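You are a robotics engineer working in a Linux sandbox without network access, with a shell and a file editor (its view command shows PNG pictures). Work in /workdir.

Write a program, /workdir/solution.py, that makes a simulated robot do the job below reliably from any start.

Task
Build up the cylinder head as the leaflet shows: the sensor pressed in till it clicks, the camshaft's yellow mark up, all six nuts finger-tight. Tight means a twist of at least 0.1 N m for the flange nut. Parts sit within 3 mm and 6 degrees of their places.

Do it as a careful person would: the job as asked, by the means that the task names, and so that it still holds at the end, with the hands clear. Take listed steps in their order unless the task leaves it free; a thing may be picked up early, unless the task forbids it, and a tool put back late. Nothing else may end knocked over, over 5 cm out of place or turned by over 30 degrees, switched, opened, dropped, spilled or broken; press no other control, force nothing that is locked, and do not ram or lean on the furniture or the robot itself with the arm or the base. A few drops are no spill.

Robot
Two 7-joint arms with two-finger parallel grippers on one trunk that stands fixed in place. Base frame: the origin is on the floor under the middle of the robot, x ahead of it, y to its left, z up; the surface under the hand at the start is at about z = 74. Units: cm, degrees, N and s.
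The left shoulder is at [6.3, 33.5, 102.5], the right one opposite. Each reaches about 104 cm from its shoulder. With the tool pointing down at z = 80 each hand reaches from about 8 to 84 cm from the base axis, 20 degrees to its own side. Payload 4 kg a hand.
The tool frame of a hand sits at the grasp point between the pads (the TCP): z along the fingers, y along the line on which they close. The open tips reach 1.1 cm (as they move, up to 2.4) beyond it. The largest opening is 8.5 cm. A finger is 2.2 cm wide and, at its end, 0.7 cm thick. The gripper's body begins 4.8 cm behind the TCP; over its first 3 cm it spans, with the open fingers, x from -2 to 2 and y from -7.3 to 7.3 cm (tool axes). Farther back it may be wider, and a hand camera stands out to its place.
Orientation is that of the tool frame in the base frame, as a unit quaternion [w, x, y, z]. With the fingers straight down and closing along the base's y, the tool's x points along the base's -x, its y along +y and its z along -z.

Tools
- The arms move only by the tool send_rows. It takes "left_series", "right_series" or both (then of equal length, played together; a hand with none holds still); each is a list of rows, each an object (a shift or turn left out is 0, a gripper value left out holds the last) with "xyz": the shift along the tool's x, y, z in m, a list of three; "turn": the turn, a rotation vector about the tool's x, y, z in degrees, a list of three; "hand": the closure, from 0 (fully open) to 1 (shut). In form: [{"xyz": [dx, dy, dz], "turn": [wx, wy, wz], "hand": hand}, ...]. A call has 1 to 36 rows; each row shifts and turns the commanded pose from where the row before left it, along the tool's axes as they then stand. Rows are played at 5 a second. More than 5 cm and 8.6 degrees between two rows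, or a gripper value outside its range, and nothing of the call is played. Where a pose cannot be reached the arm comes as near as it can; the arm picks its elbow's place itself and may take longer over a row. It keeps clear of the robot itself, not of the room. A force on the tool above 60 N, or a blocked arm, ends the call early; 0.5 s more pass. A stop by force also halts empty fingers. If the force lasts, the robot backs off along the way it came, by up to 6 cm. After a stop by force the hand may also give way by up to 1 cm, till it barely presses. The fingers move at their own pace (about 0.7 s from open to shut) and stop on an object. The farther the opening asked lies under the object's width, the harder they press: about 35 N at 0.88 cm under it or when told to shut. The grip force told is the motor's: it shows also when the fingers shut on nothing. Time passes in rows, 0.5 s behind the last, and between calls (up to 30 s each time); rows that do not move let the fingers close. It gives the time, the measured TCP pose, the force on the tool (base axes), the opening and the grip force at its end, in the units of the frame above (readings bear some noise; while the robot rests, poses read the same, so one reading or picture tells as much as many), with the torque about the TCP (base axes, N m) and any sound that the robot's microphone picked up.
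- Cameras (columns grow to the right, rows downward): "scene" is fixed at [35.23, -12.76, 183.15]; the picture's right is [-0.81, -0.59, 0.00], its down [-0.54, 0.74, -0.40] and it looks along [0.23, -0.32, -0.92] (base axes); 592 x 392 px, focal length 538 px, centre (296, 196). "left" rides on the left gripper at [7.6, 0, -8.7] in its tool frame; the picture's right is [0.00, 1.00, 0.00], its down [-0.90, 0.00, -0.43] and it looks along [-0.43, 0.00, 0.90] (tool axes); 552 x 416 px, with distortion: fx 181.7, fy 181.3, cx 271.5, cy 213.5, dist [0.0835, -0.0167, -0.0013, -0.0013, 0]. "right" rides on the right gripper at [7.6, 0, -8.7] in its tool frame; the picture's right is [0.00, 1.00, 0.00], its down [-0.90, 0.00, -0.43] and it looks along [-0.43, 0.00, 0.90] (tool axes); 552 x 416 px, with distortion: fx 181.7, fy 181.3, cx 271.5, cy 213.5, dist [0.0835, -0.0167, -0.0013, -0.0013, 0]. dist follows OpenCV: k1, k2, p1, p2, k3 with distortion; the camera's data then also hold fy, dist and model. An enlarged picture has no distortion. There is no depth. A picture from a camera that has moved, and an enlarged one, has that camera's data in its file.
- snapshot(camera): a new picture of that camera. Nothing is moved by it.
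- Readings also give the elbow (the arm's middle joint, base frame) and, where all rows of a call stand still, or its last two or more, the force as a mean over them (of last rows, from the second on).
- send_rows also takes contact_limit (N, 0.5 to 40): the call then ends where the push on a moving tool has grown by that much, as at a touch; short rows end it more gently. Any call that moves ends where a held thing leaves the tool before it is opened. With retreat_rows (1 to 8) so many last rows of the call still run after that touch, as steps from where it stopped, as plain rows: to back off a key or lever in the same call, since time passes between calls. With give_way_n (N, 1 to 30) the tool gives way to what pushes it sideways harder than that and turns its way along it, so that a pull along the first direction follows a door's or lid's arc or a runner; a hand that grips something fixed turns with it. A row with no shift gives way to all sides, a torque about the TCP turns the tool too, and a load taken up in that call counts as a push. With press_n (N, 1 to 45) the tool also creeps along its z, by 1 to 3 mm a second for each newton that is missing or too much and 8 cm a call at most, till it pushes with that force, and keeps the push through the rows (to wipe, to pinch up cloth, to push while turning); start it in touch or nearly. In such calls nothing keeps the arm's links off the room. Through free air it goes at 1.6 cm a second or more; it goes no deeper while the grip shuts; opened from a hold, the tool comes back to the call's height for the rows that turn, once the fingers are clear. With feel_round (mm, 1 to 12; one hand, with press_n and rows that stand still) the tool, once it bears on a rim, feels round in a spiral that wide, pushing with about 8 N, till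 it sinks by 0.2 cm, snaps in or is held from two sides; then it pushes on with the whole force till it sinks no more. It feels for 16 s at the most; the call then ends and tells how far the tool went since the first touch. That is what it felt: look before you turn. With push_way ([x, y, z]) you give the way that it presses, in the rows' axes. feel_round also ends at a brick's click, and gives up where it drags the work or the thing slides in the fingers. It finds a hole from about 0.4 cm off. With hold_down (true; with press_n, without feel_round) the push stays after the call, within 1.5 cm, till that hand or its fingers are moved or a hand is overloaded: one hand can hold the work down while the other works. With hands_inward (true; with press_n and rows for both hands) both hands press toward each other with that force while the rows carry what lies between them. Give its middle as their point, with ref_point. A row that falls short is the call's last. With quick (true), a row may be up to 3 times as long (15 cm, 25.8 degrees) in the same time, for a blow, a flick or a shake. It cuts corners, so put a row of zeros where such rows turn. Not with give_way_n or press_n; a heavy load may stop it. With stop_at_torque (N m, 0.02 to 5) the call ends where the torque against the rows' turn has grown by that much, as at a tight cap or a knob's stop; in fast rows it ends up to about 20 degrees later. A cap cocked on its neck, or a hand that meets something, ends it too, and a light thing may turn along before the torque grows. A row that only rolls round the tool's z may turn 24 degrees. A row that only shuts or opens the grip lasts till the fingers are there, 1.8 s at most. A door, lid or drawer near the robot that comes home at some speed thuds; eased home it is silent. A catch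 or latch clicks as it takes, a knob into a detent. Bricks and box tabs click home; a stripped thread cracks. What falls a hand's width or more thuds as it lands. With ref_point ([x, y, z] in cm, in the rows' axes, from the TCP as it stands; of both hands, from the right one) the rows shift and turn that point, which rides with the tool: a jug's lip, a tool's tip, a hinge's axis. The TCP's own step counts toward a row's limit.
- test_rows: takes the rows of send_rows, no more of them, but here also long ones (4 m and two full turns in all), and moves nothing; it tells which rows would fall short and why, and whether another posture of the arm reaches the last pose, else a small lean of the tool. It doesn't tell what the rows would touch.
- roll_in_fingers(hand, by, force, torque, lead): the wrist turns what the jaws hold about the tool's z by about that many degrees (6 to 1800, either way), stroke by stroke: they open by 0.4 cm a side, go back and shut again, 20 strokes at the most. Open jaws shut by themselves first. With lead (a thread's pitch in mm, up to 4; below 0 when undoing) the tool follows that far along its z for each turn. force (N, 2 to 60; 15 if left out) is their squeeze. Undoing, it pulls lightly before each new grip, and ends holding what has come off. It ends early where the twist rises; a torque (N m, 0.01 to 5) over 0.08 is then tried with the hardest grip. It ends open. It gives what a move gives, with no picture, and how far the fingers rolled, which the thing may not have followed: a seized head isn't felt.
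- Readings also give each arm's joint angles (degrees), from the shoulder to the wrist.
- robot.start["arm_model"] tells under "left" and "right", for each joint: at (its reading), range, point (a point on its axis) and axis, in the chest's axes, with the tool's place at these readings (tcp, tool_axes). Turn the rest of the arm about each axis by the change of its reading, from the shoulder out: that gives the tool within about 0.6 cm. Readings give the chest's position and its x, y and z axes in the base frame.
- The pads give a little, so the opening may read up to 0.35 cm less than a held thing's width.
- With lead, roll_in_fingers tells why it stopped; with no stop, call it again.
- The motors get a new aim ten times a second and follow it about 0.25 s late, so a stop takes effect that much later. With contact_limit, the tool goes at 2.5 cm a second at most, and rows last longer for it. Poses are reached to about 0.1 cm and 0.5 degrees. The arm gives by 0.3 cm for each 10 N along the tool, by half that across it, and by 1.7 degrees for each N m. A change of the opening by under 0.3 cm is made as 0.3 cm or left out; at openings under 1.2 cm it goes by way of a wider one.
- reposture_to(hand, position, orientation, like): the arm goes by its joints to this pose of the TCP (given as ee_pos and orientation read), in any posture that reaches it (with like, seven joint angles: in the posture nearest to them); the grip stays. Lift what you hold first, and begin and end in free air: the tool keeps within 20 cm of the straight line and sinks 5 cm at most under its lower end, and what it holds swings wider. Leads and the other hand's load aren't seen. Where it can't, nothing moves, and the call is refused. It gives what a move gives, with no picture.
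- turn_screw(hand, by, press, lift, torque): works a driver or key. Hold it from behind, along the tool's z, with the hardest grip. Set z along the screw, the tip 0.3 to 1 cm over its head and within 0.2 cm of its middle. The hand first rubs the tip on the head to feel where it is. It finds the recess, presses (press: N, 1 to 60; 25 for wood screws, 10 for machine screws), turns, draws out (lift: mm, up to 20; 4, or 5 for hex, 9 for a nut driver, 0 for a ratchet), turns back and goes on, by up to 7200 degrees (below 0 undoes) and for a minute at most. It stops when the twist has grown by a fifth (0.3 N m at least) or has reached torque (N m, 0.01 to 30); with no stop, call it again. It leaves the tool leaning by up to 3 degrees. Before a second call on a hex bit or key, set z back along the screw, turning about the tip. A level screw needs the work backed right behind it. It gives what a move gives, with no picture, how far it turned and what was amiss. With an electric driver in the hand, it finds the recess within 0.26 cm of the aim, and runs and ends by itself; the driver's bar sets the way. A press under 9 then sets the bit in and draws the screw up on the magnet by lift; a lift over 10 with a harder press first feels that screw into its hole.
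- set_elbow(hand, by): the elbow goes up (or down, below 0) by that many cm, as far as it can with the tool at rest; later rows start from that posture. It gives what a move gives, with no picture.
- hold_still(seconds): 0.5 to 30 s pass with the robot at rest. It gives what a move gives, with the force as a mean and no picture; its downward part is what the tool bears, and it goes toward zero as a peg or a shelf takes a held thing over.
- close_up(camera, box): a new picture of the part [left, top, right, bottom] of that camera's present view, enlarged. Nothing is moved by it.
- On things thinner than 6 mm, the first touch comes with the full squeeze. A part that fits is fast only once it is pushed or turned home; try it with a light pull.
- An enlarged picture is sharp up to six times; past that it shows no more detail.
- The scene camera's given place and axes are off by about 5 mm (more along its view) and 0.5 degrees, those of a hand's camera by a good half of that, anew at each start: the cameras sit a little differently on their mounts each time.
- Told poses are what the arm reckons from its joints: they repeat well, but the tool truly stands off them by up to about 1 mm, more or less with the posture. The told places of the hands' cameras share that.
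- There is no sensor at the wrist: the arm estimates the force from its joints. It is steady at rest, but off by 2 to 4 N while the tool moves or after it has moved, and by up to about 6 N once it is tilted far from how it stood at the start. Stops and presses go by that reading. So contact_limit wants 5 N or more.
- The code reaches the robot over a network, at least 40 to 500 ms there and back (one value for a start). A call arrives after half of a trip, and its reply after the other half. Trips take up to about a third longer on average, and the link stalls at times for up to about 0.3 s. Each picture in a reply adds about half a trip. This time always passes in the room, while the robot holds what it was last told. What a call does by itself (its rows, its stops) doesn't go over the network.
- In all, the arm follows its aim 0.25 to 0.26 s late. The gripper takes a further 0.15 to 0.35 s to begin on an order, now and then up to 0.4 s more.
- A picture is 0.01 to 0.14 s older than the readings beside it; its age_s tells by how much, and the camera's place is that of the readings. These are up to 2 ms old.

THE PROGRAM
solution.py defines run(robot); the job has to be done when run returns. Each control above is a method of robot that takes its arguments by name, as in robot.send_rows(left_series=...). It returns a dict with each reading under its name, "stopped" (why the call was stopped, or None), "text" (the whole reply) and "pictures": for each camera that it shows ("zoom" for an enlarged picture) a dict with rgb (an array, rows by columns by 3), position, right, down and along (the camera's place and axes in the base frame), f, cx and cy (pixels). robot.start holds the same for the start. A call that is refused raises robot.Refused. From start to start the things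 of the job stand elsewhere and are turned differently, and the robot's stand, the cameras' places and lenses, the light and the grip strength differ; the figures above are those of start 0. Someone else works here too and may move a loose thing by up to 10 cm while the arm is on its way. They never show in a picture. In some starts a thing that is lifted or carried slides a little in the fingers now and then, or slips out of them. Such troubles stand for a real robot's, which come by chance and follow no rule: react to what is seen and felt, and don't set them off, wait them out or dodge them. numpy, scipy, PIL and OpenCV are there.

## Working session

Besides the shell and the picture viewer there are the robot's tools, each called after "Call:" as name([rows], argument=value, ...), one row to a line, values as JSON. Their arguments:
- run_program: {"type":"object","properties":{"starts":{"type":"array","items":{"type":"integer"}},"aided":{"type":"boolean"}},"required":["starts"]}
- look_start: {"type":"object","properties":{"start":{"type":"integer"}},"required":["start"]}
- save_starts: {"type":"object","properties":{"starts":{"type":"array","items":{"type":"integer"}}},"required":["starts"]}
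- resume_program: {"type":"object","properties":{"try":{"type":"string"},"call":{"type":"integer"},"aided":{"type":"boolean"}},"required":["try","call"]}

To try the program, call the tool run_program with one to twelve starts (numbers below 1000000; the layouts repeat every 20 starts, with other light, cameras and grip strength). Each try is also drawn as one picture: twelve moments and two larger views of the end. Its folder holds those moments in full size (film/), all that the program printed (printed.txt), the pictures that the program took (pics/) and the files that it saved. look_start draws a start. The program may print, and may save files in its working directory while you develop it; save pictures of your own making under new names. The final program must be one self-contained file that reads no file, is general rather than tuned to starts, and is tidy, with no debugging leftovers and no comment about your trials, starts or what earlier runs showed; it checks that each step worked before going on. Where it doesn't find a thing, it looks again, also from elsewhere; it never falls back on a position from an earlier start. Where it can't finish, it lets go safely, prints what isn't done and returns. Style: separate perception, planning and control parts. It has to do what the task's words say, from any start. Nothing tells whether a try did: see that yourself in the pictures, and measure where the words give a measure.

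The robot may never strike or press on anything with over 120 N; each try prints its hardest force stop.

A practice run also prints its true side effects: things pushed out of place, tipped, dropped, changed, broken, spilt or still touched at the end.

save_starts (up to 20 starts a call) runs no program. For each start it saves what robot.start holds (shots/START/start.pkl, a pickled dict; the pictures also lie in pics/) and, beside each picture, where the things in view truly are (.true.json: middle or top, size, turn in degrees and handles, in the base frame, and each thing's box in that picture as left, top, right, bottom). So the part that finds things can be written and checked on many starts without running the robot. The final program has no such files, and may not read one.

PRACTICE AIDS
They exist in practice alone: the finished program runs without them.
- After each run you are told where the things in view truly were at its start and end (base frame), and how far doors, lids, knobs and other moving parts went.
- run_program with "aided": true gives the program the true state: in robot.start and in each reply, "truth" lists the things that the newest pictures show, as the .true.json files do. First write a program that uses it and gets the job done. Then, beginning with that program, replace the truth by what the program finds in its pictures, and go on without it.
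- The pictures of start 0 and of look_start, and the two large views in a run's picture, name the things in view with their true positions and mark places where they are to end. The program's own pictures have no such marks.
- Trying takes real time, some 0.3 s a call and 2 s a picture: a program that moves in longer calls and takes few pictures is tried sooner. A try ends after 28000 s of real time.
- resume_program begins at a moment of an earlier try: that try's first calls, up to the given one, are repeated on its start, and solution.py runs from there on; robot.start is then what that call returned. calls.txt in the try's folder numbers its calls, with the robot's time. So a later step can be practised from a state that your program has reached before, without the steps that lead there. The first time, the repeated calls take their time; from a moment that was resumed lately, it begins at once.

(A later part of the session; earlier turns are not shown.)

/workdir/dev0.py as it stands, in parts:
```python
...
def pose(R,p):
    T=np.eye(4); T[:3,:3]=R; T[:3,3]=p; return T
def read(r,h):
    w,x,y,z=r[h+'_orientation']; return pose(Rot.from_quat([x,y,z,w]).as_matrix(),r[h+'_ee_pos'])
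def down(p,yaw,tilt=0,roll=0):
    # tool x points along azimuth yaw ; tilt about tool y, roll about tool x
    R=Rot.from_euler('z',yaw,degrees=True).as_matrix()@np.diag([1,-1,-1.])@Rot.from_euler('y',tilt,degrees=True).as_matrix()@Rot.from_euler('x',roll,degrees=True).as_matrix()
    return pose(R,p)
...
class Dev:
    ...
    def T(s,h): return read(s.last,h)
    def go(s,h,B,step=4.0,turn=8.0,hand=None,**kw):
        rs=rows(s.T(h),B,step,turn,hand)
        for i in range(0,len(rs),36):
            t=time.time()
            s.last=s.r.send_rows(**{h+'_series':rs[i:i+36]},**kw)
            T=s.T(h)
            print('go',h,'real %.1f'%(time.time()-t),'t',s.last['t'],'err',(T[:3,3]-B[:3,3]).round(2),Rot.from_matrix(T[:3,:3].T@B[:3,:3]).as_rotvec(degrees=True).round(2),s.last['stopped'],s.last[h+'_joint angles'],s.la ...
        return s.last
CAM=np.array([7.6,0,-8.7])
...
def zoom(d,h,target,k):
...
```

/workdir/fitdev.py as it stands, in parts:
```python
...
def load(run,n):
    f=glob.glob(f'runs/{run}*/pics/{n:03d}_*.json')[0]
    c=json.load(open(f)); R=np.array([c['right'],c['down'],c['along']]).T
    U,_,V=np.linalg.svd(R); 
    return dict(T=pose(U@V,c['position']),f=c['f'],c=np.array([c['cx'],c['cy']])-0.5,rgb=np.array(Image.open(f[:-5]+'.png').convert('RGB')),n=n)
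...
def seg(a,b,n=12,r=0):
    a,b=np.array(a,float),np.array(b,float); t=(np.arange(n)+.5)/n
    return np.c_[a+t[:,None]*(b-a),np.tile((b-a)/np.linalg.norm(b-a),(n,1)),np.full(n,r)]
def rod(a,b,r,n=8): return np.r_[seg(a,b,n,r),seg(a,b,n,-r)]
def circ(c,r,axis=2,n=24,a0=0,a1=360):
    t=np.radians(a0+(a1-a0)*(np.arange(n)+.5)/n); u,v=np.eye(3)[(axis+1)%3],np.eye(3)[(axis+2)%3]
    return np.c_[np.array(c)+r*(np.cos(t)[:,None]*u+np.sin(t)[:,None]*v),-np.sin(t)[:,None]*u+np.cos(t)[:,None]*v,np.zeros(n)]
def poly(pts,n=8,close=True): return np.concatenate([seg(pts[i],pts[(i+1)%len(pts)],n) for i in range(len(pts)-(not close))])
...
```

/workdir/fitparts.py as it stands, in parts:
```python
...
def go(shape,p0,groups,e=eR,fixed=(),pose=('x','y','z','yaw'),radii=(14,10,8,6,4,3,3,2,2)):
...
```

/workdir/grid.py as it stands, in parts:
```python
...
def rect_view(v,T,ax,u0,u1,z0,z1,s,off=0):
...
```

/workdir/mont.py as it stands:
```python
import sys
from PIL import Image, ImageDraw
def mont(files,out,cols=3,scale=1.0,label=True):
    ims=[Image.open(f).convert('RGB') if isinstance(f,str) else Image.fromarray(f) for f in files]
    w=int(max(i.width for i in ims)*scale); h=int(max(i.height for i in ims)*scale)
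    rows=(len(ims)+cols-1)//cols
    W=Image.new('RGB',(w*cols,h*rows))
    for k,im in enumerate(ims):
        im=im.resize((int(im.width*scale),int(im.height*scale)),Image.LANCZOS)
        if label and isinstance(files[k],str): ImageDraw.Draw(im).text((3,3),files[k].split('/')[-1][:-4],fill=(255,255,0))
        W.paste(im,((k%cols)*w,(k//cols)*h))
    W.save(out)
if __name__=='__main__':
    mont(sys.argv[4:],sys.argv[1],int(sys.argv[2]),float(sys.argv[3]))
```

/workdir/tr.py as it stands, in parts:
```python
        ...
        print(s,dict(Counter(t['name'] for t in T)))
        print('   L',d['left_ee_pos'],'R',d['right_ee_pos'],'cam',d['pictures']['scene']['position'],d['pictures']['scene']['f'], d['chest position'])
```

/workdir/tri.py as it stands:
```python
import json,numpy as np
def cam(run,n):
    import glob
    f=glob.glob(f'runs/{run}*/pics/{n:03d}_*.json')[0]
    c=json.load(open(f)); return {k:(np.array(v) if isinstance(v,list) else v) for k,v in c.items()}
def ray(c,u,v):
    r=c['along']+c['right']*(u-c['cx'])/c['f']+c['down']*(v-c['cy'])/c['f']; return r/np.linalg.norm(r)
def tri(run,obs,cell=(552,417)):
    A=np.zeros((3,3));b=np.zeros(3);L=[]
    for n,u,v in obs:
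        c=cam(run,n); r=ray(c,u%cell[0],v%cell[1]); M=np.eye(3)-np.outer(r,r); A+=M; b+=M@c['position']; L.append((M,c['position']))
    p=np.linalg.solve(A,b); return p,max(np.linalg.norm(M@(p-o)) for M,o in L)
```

View /workdir/v/a.png

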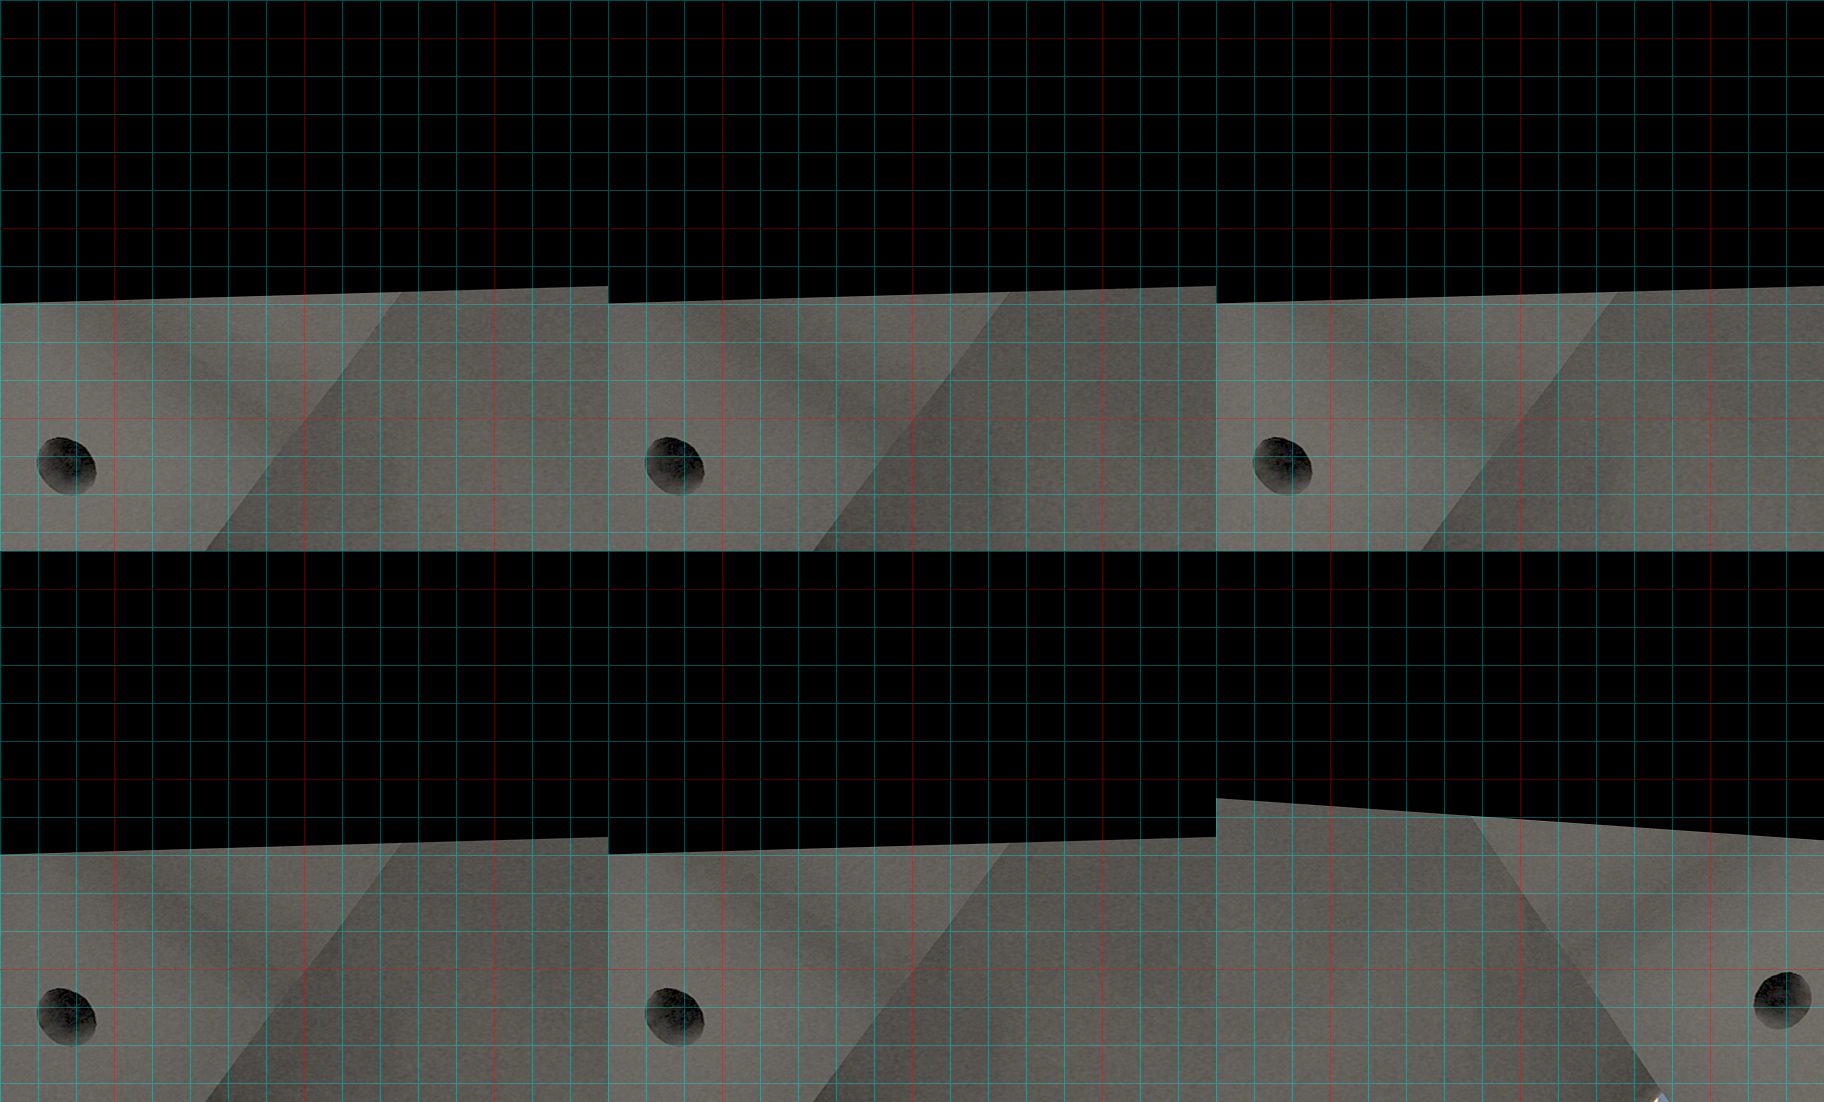

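View /workdir/v/b.png

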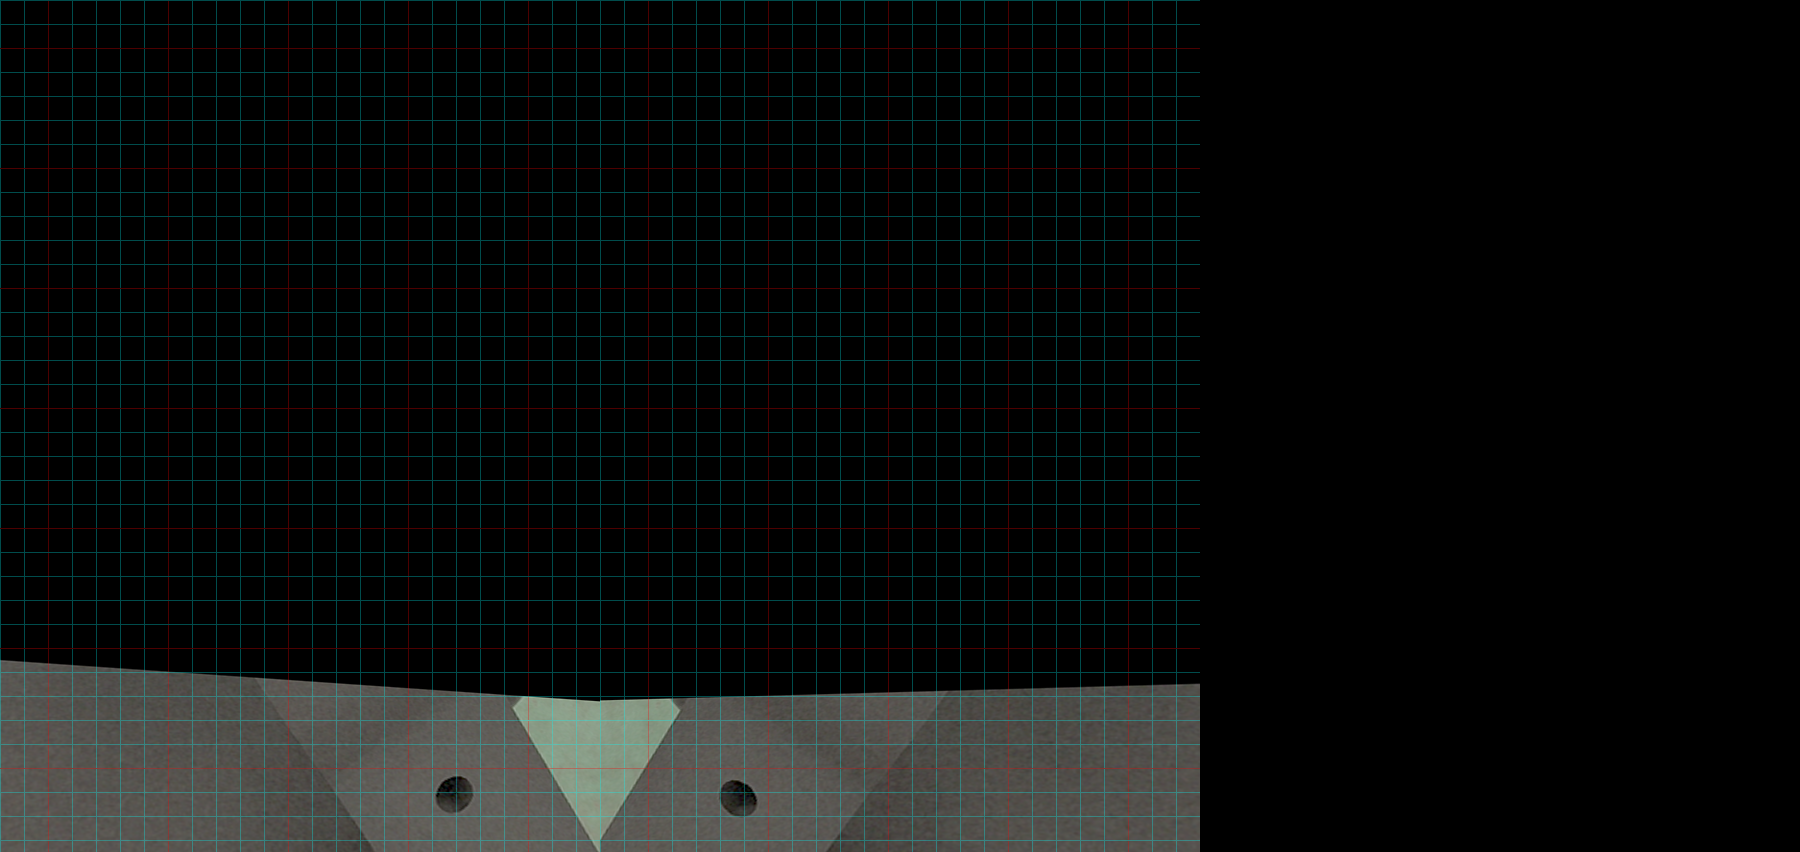

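```bash
cd /workdir
python - <<'E'
import pickle,numpy as np
from dev0 import *
for s in range(0,20,2):
    d=pickle.load(open(f'shots/{s}/start.pkl','rb'))
    for h in('left','right'):
        p=d['pictures'][h]; C=pose(np.array([p['right'],p['down'],p['along']]).T,p['position']); M=np.linalg.inv(read(d,h))@C
        m=d['arm_model'][h]; P=np.array(m['point'])
        print(s,h,M[:3,3].round(2),np.degrees(np.arctan2(-M[0,2],M[2,2])).round(2),p['f'],p['fy'],p['cx'],p['cy'],p['dist'][:2],p['rgb'].shape,d[h+'_joint angles'])
E
cat > solution.py <<'E'
import sys; sys.path.insert(0,'/workdir')
from dev0 import *
def joints(h,T,sw=20):
    s=1 if h=='left' else -1; S=np.array([6.3,33.5*s,102.5]); z=T[:3,2]; W=T[:3,3]-31*z
    u=lambda v:v/np.linalg.norm(v); d=np.linalg.norm(W-S); e=(W-S)/d; a,b=42.08,31.43
    x=(a*a-b*b+d*d)/2/d; side=u(np.cross([0,0,1],e)); up=np.cross(e,side); E=S+x*e+np.sqrt(a*a-x*x)*(up*np.cos(np.radians(sw))+s*side*np.sin(np.radians(sw)))
    U,F=u(E-S),u(W-E); ang=lambda p,q,n:np.degrees(np.arctan2(np.cross(p,q)@n,p@q))
    a2,a4,a6=u(np.cross([0,0,1],U)),u(np.cross(U,F)),u(np.cross(F,z))
    return [-s*np.degrees(np.arctan2(U[1],U[0])),np.degrees(np.arccos(U[2])),s*ang(a2,a4,U),ang(U,F,a4),s*ang(a4,a6,F),ang(F,z,a6),s*ang(-a6,T[:3,1],z)]
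def rep(d,h,T,sw=20):
    x,y,z,w=Rot.from_matrix(T[:3,:3]).as_quat(); q=[float(v) for v in joints(h,T,sw)]; t=time.time()
    d.last=d.r.reposture_to(hand=h,position=T[:3,3].tolist(),orientation=[w,x,y,z],like=q)
    print('rep',np.round(q),d.last[h+'_joint angles'],d.last['t'],round(time.time()-t,1),(d.T(h)[:3,3]-T[:3,3]).round(2))
def run(robot):
    d=Dev(robot)
    P=np.array([48,14,104.]); c=P+[0,0,9]
    B=down([0,0,0],0,0,-90); B[:3,3]=c-B[:3,:3]@(CAM+[0,0,42])
    if B[1,2]<0: B=down([0,0,0],0,0,90); B[:3,3]=c-B[:3,:3]@(CAM+[0,0,42])
    B=pose(np.array([[0,0,1],[1,0,0],[0,1,0]]).T*1.0,[0,0,0]); B[:3,3]=c-B[:3,:3]@(CAM+[0,0,42])
    rep(d,'right',B)
    TT=[]
    for yaw,hs in((-90,(0,.3,.6,.85,1)),(0,(0,1))):
        rep(d,'left',down(P,yaw))
        for h in hs:
            d.last=robot.send_rows(left_series=[{'hand':h}]); TT.append((d.T('left'),d.last['left_width']))
            zoom(d,'right',c,2.2); zoom(d,'right',P+[0,0,3.5],4.5)
    pickle.dump(TT,open('TT.pkl','wb'))
    rep(d,'right',down([45,-40,105],0))
    rep(d,'left',down([55,15,98],0))
    def show(t): print(t,d.last['t'],d.last['left_ee_pos'],d.last['left_orientation'],d.last['left_joint angles'],d.last['left_ft_force'])
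    for i in range(3): d.last=robot.send_rows(left_series=[{}]); show('zero')
    for i in range(5): d.last=robot.send_rows(left_series=[{'xyz':[.0002,0,0]}]); show('+.02x')
    for i in range(5): d.last=robot.send_rows(left_series=[{'xyz':[0,.0005,0]},{}]); show('+.05y')
    d.last=robot.send_rows(left_series=[{'xyz':[.04,0,0]}]*2); show('+8x')
    for i in range(2): d.last=robot.hold_still(seconds=.5); show('hold')
    for i in range(2): d.last=robot.send_rows(left_series=[{}]); show('zero')
    d.last=robot.send_rows(left_series=[{'xyz':[-.04,0,0]}]*2+[{}]*3); show('-8x')
    for i in range(2): d.last=robot.send_rows(left_series=[{}]); show('zero')
    d.last=robot.send_rows(left_series=[{'xyz':[0,0,.002]}]*15); show('+3z')
    d.last=robot.send_rows(left_series=[{'xyz':[0,0,-.01]}]*3,contact_limit=8); show('-3z')
E
```

```text
0 left [ 7.66  0.02 -8.72] 25.56 181.7 181.3 271.5 213.5 [ 0.0835 -0.0167] (416, 552, 3) [32.6, 43.2, -9.6, 38.0, 6.6, 99.1, 141.4]
0 right [ 7.66 -0.06 -8.64] 25.59 181.7 181.3 271.5 213.5 [ 0.0835 -0.0167] (416, 552, 3) [11.1, 9.6, 44.4, 81.5, -6.7, 91.6, -147.3]
2 left [ 7.69  0.03 -8.71] 25.53 181.7 181.3 271.5 213.5 [ 0.0835 -0.0167] (416, 552, 3) [1.3, 12.5, -27.3, 78.5, 5.8, 90.4, 151.9]
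2 right [ 7.66 -0.05 -8.66] 25.41 181.7 181.3 271.5 213.5 [ 0.0835 -0.0167] (416, 552, 3) [-11.7, 29.8, -48.4, 77.3, 21.9, 82.5, 144.2]
4 left [ 7.69  0.03 -8.74] 25.43 181.7 181.3 271.5 213.5 [ 0.0835 -0.0167] (416, 552, 3) [-46.5, 30.7, -79.4, 91.0, 30.2, 83.7, 145.1]
4 right [ 7.64 -0.05 -8.66] 25.48 181.7 181.3 271.5 213.5 [ 0.0835 -0.0167] (416, 552, 3) [40.2, 13.4, -0.7, 75.7, 0.1, 90.9, 139.1]
6 left [ 7.67  0.02 -8.69] 25.35 181.7 181.3 271.5 213.5 [ 0.0835 -0.0167] (416, 552, 3) [3.4, 14.3, -28.1, 73.8, 6.7, 93.5, 149.7]
6 right [ 7.65 -0.06 -8.66] 25.43 181.7 181.3 271.5 213.5 [ 0.0835 -0.0167] (416, 552, 3) [-14.9, 18.7, -52.0, 86.4, 14.6, 82.1, 142.2]
8 left [ 7.62  0.02 -8.72] 25.42 181.7 181.3 271.5 213.5 [ 0.0835 -0.0167] (416, 552, 3) [35.4, 42.1, -0.1, 41.1, 0.1, 96.8, 144.5]
8 right [ 7.65 -0.05 -8.66] 25.41 181.7 181.3 271.5 213.5 [ 0.0835 -0.0167] (416, 552, 3) [-13.6, 15.7, 30.1, 79.8, -7.9, 86.4, -136.7]
10 left [ 7.68  0.   -8.69] 25.56 181.7 181.3 271.5 213.5 [ 0.0835 -0.0167] (416, 552, 3) [37.3, 49.7, -11.0, 26.9, 8.6, 103.8, 137.6]
10 right [ 7.68 -0.06 -8.67] 25.53 181.7 181.3 271.5 213.5 [ 0.0835 -0.0167] (416, 552, 3) [-73.0, -7.0, -38.1, 94.9, -4.3, 90.7, -145.0]
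12 left [ 7.64  0.02 -8.7 ] 25.51 181.7 181.3 271.5 213.5 [ 0.0835 -0.0167] (416, 552, 3) [-23.8, 21.1, -48.1, 81.2, 15.6, 84.6, 156.1]
12 right [ 7.66 -0.07 -8.64] 25.53 181.7 181.3 271.5 213.5 [ 0.0835 -0.0167] (416, 552, 3) [34.5, 10.5, -4.6, 78.4, 0.9, 91.2, 141.0]
14 left [ 7.67  0.03 -8.71] 25.49 181.7 181.3 271.5 213.5 [ 0.0835 -0.0167] (416, 552, 3) [37.0, 44.5, 0.6, 34.8, -0.4, 100.7, 143.3]
14 right [ 7.67 -0.07 -8.65] 25.51 181.7 181.3 271.5 213.5 [ 0.0835 -0.0167] (416, 552, 3) [-82.3, 4.4, -10.6, 86.9, 0.8, 88.7, -108.3]
16 left [ 7.65 -0.   -8.74] 25.44 181.7 181.3 271.5 213.5 [ 0.0835 -0.0167] (416, 552, 3) [17.9, 11.5, 49.1, 85.4, -8.6, 87.1, -149.0]
16 right [ 7.67 -0.08 -8.66] 25.46 181.7 181.3 271.5 213.5 [ 0.0835 -0.0167] (416, 552, 3) [50.8, 25.0, 2.4, 78.8, -1.1, 76.3, 131.6]
18 left [ 7.63 -0.01 -8.7 ] 25.44 181.7 181.3 271.5 213.5 [ 0.0835 -0.0167] (416, 552, 3) [-11.7, 18.8, -49.2, 85.4, 14.2, 82.3, 142.1]
18 right [ 7.68 -0.04 -8.67] 25.49 181.7 181.3 271.5 213.5 [ 0.0835 -0.0167] (416, 552, 3) [-9.4, 18.3, -45.3, 88.0, 13.1, 79.1, 143.2]
```

Call:
run_program(starts=[3])

```text
start 3: the program ran to its end; ended at 60 s after 49 calls; force stops 0; side effects: none; picture: runs/008_start3/film.png
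truly, at the start (base frame, cm): lash adjuster middle [74.5, 32.8, 75.8], turned 91.0 degrees; roller follower middle [81.9, 24.2, 74.9], turned -144.0 degrees; lash adjuster middle [75.2, 13.8, 74.6], turned 91.0 degrees; roller follower middle [58.1, 18.6, 74.9], turned 91.0 degrees; lash adjuster middle [66.9, 19.3, 74.6], turned 179.0 degrees; roller follower middle [52.2, 30.8, 74.9], turned -134.0 degrees; lash adjuster middle [83.2, 15.0, 75.8], turned 33.0 degrees; roller follower middle [80.0, 2.8, 74.9], turned -66.0 degrees; camshaft middle [71.2, -22.1, 78.1], turned -180.0 degrees; bearing cap middle [82.5, -4.5, 74.9], turned 150.0 degrees; bearing cap middle [69.2, -39.1, 74.9], turned -133.0 degrees; bearing cap middle [61.6, -33.5, 74.9], turned -141.0 degrees; flange nut middle [72.7, -33.0, 74.6], turned -131.0 degrees; flange nut middle [60.4, -50.9, 74.6], turned -72.0 degrees; flange nut middle [72.5, -28.4, 74.6], turned 113.0 degrees; flange nut middle [54.1, -31.7, 74.6], turned -160.0 degrees
truly, at the end (base frame, cm): lash adjuster middle [74.5, 32.8, 75.8], turned 91.0 degrees; roller follower middle [81.9, 24.2, 74.9], turned -144.0 degrees; lash adjuster middle [75.2, 13.8, 74.6], turned 91.0 degrees; roller follower middle [58.1, 18.6, 74.9], turned 91.0 degrees; lash adjuster middle [66.9, 19.3, 74.6], turned 179.0 degrees; roller follower middle [52.2, 30.8, 74.9], turned -134.0 degrees; lash adjuster middle [83.2, 15.0, 75.8], turned 33.0 degrees; roller follower middle [80.0, 2.8, 74.9], turned -66.0 degrees; camshaft middle [71.2, -22.1, 78.1], turned -180.0 degrees; bearing cap middle [82.5, -4.5, 74.9], turned 150.0 degrees; bearing cap middle [69.2, -39.1, 74.9], turned -133.0 degrees; bearing cap middle [61.6, -33.5,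 74.9], turned -141.0 degrees; flange nut middle [72.7, -33.0, 74.6], turned -131.0 degrees; flange nut middle [60.4, -50.9, 74.6], turned -72.0 degrees; flange nut middle [72.5, -28.4, 74.6], turned 113.0 degrees; flange nut middle [54.1, -31.7, 74.6], turned -160.0 degrees
 -0.001] [3.0, 35.2, -30.5, 74.6, 17.5, 74.7, -33.3] [1.1, -0.7, 0.9]
+.02x 39.3 [54.96, 14.99, 97.98] [0.001, 1.0, -0.002, -0.001] [3.0, 35.2, -30.5, 74.6, 17.5, 74.7, -33.3] [1.1, -0.7, 0.8]
+.02x 40.0 [55.08, 14.99, 98.0] [0.002, 1.0, -0.002, -0.001] [3.0, 35.4, -30.5, 74.4, 17.5, 74.8, -33.2] [1.9, -0.1, 0.1]
+.02x 40.8 [55.07, 14.99, 98.0] [0.001, 1.0, -0.002, -0.001] [3.0, 35.4, -30.5, 74.4, 17.5, 74.8, -33.2] [1.9, -0.1, 0.2]
+.02x 41.6 [55.07, 14.99, 98.01] [0.001, 1.0, -0.002, -0.001] [3.0, 35.4, -30.5, 74.4, 17.5, 74.8, -33.2] [1.8, -0.1, 0.2]
+.02x 42.3 [55.07, 14.99, 98.01] [0.001, 1.0, -0.002, -0.001] [3.0, 35.4, -30.5, 74.4, 17.5, 74.8, -33.2] [1.8, -0.1, 0.2]
+.05y 43.3 [55.07, 14.99, 98.01] [0.001, 1.0, -0.002, -0.001] [3.0, 35.4, -30.5, 74.4, 17.5, 74.8, -33.2] [1.8, -0.1, 0.2]
+.05y 44.2 [55.06, 14.9, 98.0] [0.001, 1.0, -0.002, -0.001] [3.2, 35.4, -30.4, 74.3, 17.5, 74.9, -33.3] [1.7, 0.3, 0.9]
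+.05y 45.2 [55.06, 14.9, 97.99] [0.001, 1.0, -0.002, -0.001] [3.2, 35.4, -30.5, 74.3, 17.5, 74.9, -33.3] [1.7, 0.3, 0.9]
+.05y 46.2 [55.06, 14.79, 98.02] [0.001, 1.0, -0.002, -0.001] [3.3, 35.4, -30.4, 74.2, 17.5, 74.9, -33.4] [2.1, 0.9, 1.3]
+.05y 47.1 [55.06, 14.8, 98.02] [0.002, 1.0, -0.002, -0.001] [3.3, 35.4, -30.4, 74.3, 17.5, 74.9, -33.4] [2.1, 0.9, 1.3]
+8x 48.1 [63.14, 14.79, 97.98] [0.002, 1.0, -0.002, -0.003] [6.4, 46.2, -27.6, 53.3, 19.4, 84.5, -28.0] [-0.9, 1.2, 0.5]
hold 49.2 [63.1, 14.79, 97.99] [0.001, 1.0, -0.002, -0.001] [6.3, 45.9, -27.6, 53.8, 19.4, 84.1, -28.2] [-1.2, -0.1, 0.3]
hold 50.2 [63.1, 14.8, 97.98] [0.001, 1.0, -0.002, -0.001] [6.3, 45.9, -27.6, 53.8, 19.4, 84.1, -28.2] [-1.1, -0.2, 0.3]
zero 51.0 [63.1, 14.79, 97.98] [0.002, 1.0, -0.002, -0.001] [6.3, 45.9, -27.6, 53.8, 19.4, 84.1, -28.2] [-1.2, -0.2, 0.3]
zero 51.8 [63.1, 14.8, 97.99] [0.001, 1.0, -0.002, -0.001] [6.3, 45.9, -27.6, 53.8, 19.4, 84.1, -28.2] [-1.2, -0.2, 0.4]
-8x 53.3 [55.08, 14.78, 97.99] [0.002, 1.0, -0.002, -0.001] [4.0, 35.2, -29.0, 74.3, 16.6, 74.7, -32.7] [0.3, 1.5, -1.2]
zero 54.1 [55.09, 14.77, 97.98] [0.001, 1.0, -0.002, -0.001] [4.1, 35.2, -29.0, 74.2, 16.6, 74.7, -32.7] [0.3, 1.5, -1.2]
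zero 54.9 [55.09, 14.77, 97.98] [0.002, 1.0, -0.002, -0.001] [4.1, 35.2, -29.0, 74.2, 16.6, 74.7, -32.7] [0.3, 1.4, -1.2]
+3z 58.4 [55.11, 14.74, 95.0] [0.002, 1.0, -0.002, -0.001] [3.6, 36.9, -29.5, 77.5, 18.1, 70.3, -34.1] [-0.3, 0.7, 1.0]
-3z 60.2 [55.08, 14.78, 98.06] [0.002, 1.0, -0.002, 0.0] [3.6, 35.3, -29.8, 74.2, 17.1, 74.8, -33.1] [0.8, -1.0, 1.8]
```

```bash
cd /workdir; head -9 runs/008*/printed.txt | cut -c1-200; python - <<'E'
from grid import *
import pickle
ns=sorted(int(f.split('/')[-1][:3]) for f in glob.glob('runs/008*/pics/*zoom.png'))
V=[load('008',n) for n in ns]; TT=pickle.load(open(glob.glob('runs/008*/TT.pkl')[0],'rb')); print([w for T,w in TT])
mont([rect_view(V[2*i+1],TT[i][0],1,-8,8,-11,3.5,36,1) for i in (0,2,3)]+[rect_view(V[13],TT[6][0],0,-5,11,-11,3.5,36,1),rect_view(V[12],TT[6][0],0,-12,13,-26,3.5,17.6,0),rect_view(V[0],TT[0][0],1,-12,13,-26,3.5,17.6,0)],'v/a.png',3)
E
```

```text
rep [-40.  47. -28. 106. -62.  84. 145.] [-40.9, 48.9, -28.5, 104.2, -60.9, 84.1, 143.9] 5.4 2.7 [ 0.   -0.01  0.  ]
rep [ -1.  25. -41.  81.  16.  80.  50.] [-0.4, 26.3, -39.0, 79.7, 16.4, 79.9, 51.7] 10.9 2.7 [ 0.01  0.03 -0.03]
rep [ -1.  25. -41.  81.  16.  80. -40.] [-0.6, 26.3, -39.2, 79.8, 16.4, 79.7, -38.4] 23.0 2.8 [ 0.03  0.   -0.01]
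rep [-51.  18. -57.  92.  15.  78.  -7.] [-48.1, 19.6, -52.1, 90.0, 15.6, 78.3, -5.3] 35.0 5.0 [ 0.02 -0.03  0.03]
rep [  3.  35. -32.  76.  18.  75. -35.] [3.1, 35.4, -30.5, 74.2, 17.5, 75.1, -33.2] 36.2 0.8 [ 0.04 -0.03  0.01]
zero 37.0 [54.96, 14.99, 97.98] [0.001, 1.0, -0.002, -0.001] [3.0, 35.2, -30.5, 74.6, 17.5, 74.7, -33.3] [1.1, -0.6, 0.9]
zero 37.7 [54.96, 14.99, 97.99] [0.001, 1.0, -0.002, -0.001] [3.0, 35.2, -30.5, 74.6, 17.5, 74.7, -33.3] [1.1, -0.7, 0.9]
zero 38.5 [54.96, 14.99, 97.98] [0.001, 1.0, -0.002, -0.001] [3.0, 35.2, -30.5, 74.6, 17.5, 74.7, -33.3] [1.1, -0.7, 0.9]
+.02x 39.3 [54.96, 14.99, 97.98] [0.001, 1.0, -0.002, -0.001] [3.0, 35.2, -30.5, 74.6, 17.5, 74.7, -33.3] [1.1, -0.7, 0.8]
[8.53, 5.93, 3.43, 1.25, 0.0, 8.48, 0.0]
```

View /workdir/v/a.png

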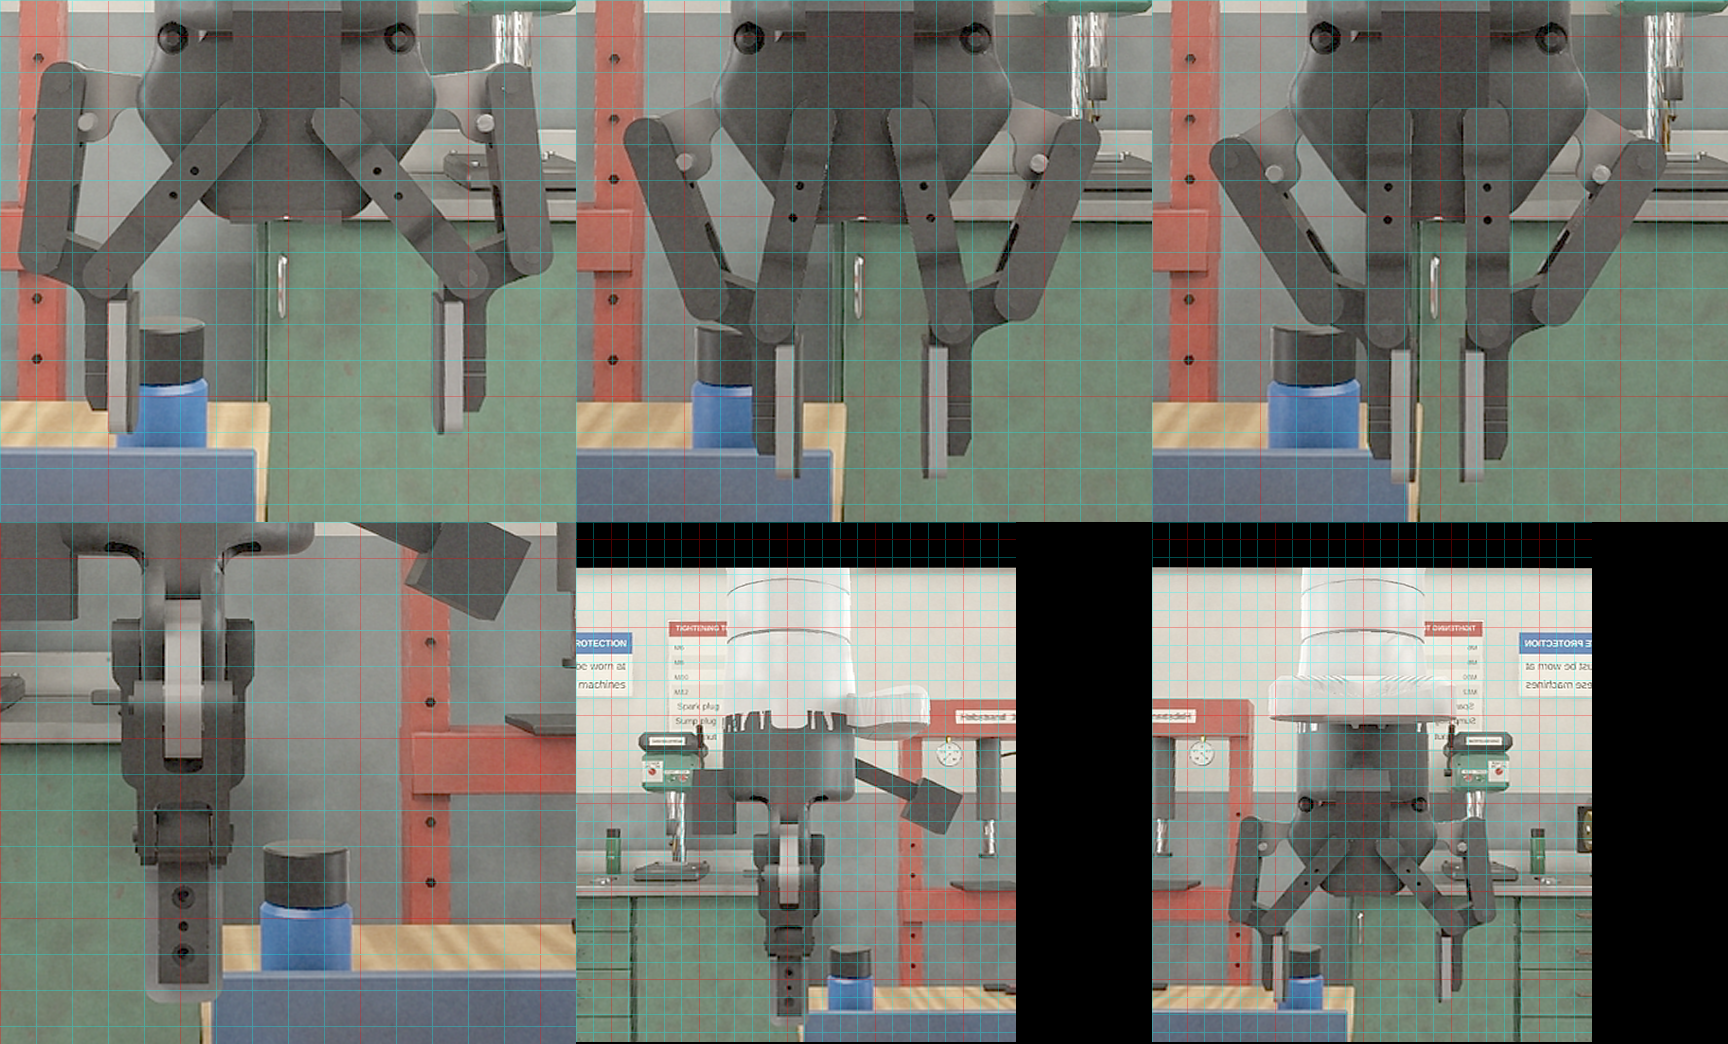

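```bash
cd /workdir
cat > fp2.py <<'E'
from fitparts import *
I=[]
I+=go(sensor,dict(x=54.8,y=1.0,z=74.92,yaw=-43,n=1.5,n2=1.63,nr2=.56,nr=.69,b=2.5,br=.9,c=3.5,cr=.64,o1=.5,o2=.72),[[62],[66]],fixed=('z',),radii=(8,6,4,3,3,2,2))
I+=go(cams,dict(x=70.03,y=-21.9,z=77.95,yaw=-179.7,roll=0,s0=-13.4,s1=12.03,sr=.95,jw=1.04,jr=1.2,c0=.97,c1=1.18,c2=1.39,cr=1.56,k0=-13.85,k1=-13.4,kr=3.15,lw=.53,lr=1.3,m0=-13.9,m1=-13.35,mw=.4,mz0=1.7,mz1=3.3),[[27,28,29],[43,44,45],[50,51,52],[57]],pose=('x','y','z','yaw','roll'))[5::4]
e=np.array([0,0,0,0,0,0.])
def foll(g):
    E=[];
    for s in(-1,1):
        E+=[poly([(s*g.w,-g.l,0),(s*g.w,g.l,0),(s*g.w,g.l,g.h1),(s*g.w,g.y1,g.h2),(s*g.w,g.y2,g.h2),(s*g.w,g.y2,g.h3),(s*g.w,-g.l,g.h3)]),circ((s*g.rw,0,g.rz),g.rr,0,16,20,160),circ((s*g.w,0,g.rz),g.pr,0,12)]
        E+=[seg((s*g.wi,g.l,g.h1),(s*g.wi,g.y1,g.h2)),seg((s*g.wi,g.y1,g.h2),(s*g.wi,g.y2,g.h2))]
    E+=[seg((-g.w,s*g.l,z),(g.w,s*g.l,z)) for s,z in((1,0),(-1,0),(1,g.h1),(-1,g.h3))]+[rod((-g.rw,0,g.rz),(g.rw,0,g.rz),g.rr),circ((0,-g.by,g.h3),g.br)]
    return E,[((-g.w,-g.l,0),(g.w,g.l,g.h1))],[]
I+=go(foll,dict(x=52.2,y=30.8,z=74,yaw=-134,w=.7,wi=.52,l=2.95,h1=.7,h2=1.3,h3=.95,y1=1.0,y2=-1.3,rw=.45,rz=.9,rr=.8,pr=.25,by=2.2,br=.6),[[71],[74],[78]],e=e)[:2]
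I+=go(adjuster,dict(x=74.5,y=32.8,z=74,yaw=0,a0=.1,b=2.9,br=.6,t=3.45,tr=.45,o1=1.15,o2=1.45,h=3.6,hr=.28),[[86],[90]],e=e,fixed=('yaw',),pose=('x','y','z'))[1:]
I+=go(adjuster,dict(x=66.9,y=17.5,z=74.6,yaw=90,pitch=90,a0=.1,b=2.9,br=.6,t=3.45,tr=.45,o1=1.15,o2=1.45,h=3.6,hr=.28),[[95]],e=e,fixed=('pitch','br'),pose=('x','y','yaw'))
mont(I,'v/a.png',4,.85)
E
python fp2.py; python - <<'E'
from tri import *
def pl(n,u,v,z,s=1/.85,cell=(469,354)):
    c=cam('006',n); r=ray(c,(u%cell[0])*s,(v%cell[1])*s); p=c['position']+r*(z-c['position'][2])/r[2]; return p
def H(p): return np.array([1.565-p[1],p[0]-65.99,p[2]-74]).round(2)
s=1/.85
def T(obs): 
    p,e=tri('006',[(n,(u%469)*s,(v%354)*s) for n,u,v in obs]); return H(p),round(e,2)
print('tray corners',[H(pl(98,u,v,74.9)) for u,v in[(1576,365),(1819,367),(1787,569),(1587,569)]])
print('hole1',T([(98,1614,544),(102,210,903),(105,687,873)]),'hole4',T([(98,1764,545),(102,348,903),(105,690,957)]))
print('bar',T([(98,1589,525),(102,187,894)]),T([(98,1792,527),(102,376,894)]),T([(98,1590,563),(102,190,913)]))
print('block',T([(98,1633,636),(102,228,947),(105,591,885)]),T([(98,1608,613),(102,208,937)]),T([(98,1657,657),(102,249,957)]))
print('rest',T([(27,580,96),(43,604,464)]),T([(27,612,266),(43,581,602),(50,570,936)]),T([(29,1694,90),(45,1668,459)]),T([(45,1689,597),(52,1697,931)]),T([(43,616,657),(50,598,1023)]),T([(45,1665,650),(52,1678,1013)]))
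E
```

```text
sensor {'x': 54.746, 'y': 1.071, 'z': 75.196, 'yaw': -43.074, 'n': 1.431, 'n2': 1.602, 'nr2': 0.548, 'nr': 0.681, 'b': 2.444, 'br': 0.923, 'c': 3.508, 'cr': 0.634, 'o1': 0.554, 'o2': 0.762}
cams {'x': 70.058, 'y': -21.977, 'z': 78.214, 'yaw': -179.677, 'roll': -0.076, 's0': -13.4, 's1': 11.938, 'sr': 0.936, 'jw': 0.952, 'jr': 1.198, 'c0': 0.959, 'c1': 1.167, 'c2': 1.373, 'cr': 1.547, 'k0': -13.836, 'k1': -13.438, 'kr': 3.224, 'lw': 0.555, 'lr': 1.296, 'm0': -13.973, 'm1': -13.374, 'mw': 0.402, 'mz0': 1.751, 'mz1': 3.319}
foll {'x': 52.264, 'y': 30.674, 'z': 73.659, 'yaw': -134.165, 'w': 0.702, 'wi': 0.495, 'l': 2.909, 'h1': 0.785, 'h2': 1.366, 'h3': 0.881, 'y1': 0.875, 'y2': -1.321, 'rw': 0.461, 'rz': 0.885, 'rr': 0.842, 'pr': 0.307, 'by': 2.141, 'br': 0.585}
adjuster {'x': 74.705, 'y': 32.649, 'z': 73.594, 'yaw': 0.0, 'a0': 0.097, 'b': 2.897, 'br': 0.601, 't': 3.418, 'tr': 0.45, 'o1': 1.179, 'o2': 1.471, 'h': 3.59, 'hr': 0.292}
adjuster {'x': 66.969, 'y': 17.444, 'z': 74.578, 'yaw': 89.024, 'pitch': 90.0, 'a0': 0.108, 'b': 2.894, 'br': 0.6, 't': 3.404, 'tr': 0.452, 'o1': 1.18, 'o2': 1.476, 'h': 3.588, 'hr': 0.089}
tray corners [array([-20.07, -10.23,   0.9 ]), array([-36.54, -10.11,   0.9 ]), array([-36.82,   3.45,   0.9 ]), array([-19.93,   3.44,   0.9 ])]
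hole1 (array([-22.34,   1.32,   2.06]), np.float64(0.1)) hole4 (array([-34.2 ,   1.44,   2.08]), np.float64(0.18))
bar (array([-20.5 ,  -0.16,   2.2 ]), np.float64(0.01)) (array([-3.609e+01, -1.000e-02,  2.150e+00]), np.float64(0.02)) (array([-20.39,   2.73,   2.06]), np.float64(0.01))
block (array([-23.73,   9.15,   1.97]), np.float64(0.1)) (array([-21.68,   6.96,   2.  ]), np.float64(0.02)) (array([-25.94,  11.12,   2.07]), np.float64(0.02))
rest (array([21.22, -7.12,  4.37]), np.float64(0.0)) (array([26.31, -7.06,  4.37]), np.float64(0.13)) (array([21.09, 15.02,  4.45]), np.float64(0.01)) (array([26.13, 15.01,  4.35]), np.float64(0.02)) (array([26.44, -7.43,  0.89]), np.float64(0.01)) (array([26.35, 15.37,  1.23]), np.float64(0.02))
```

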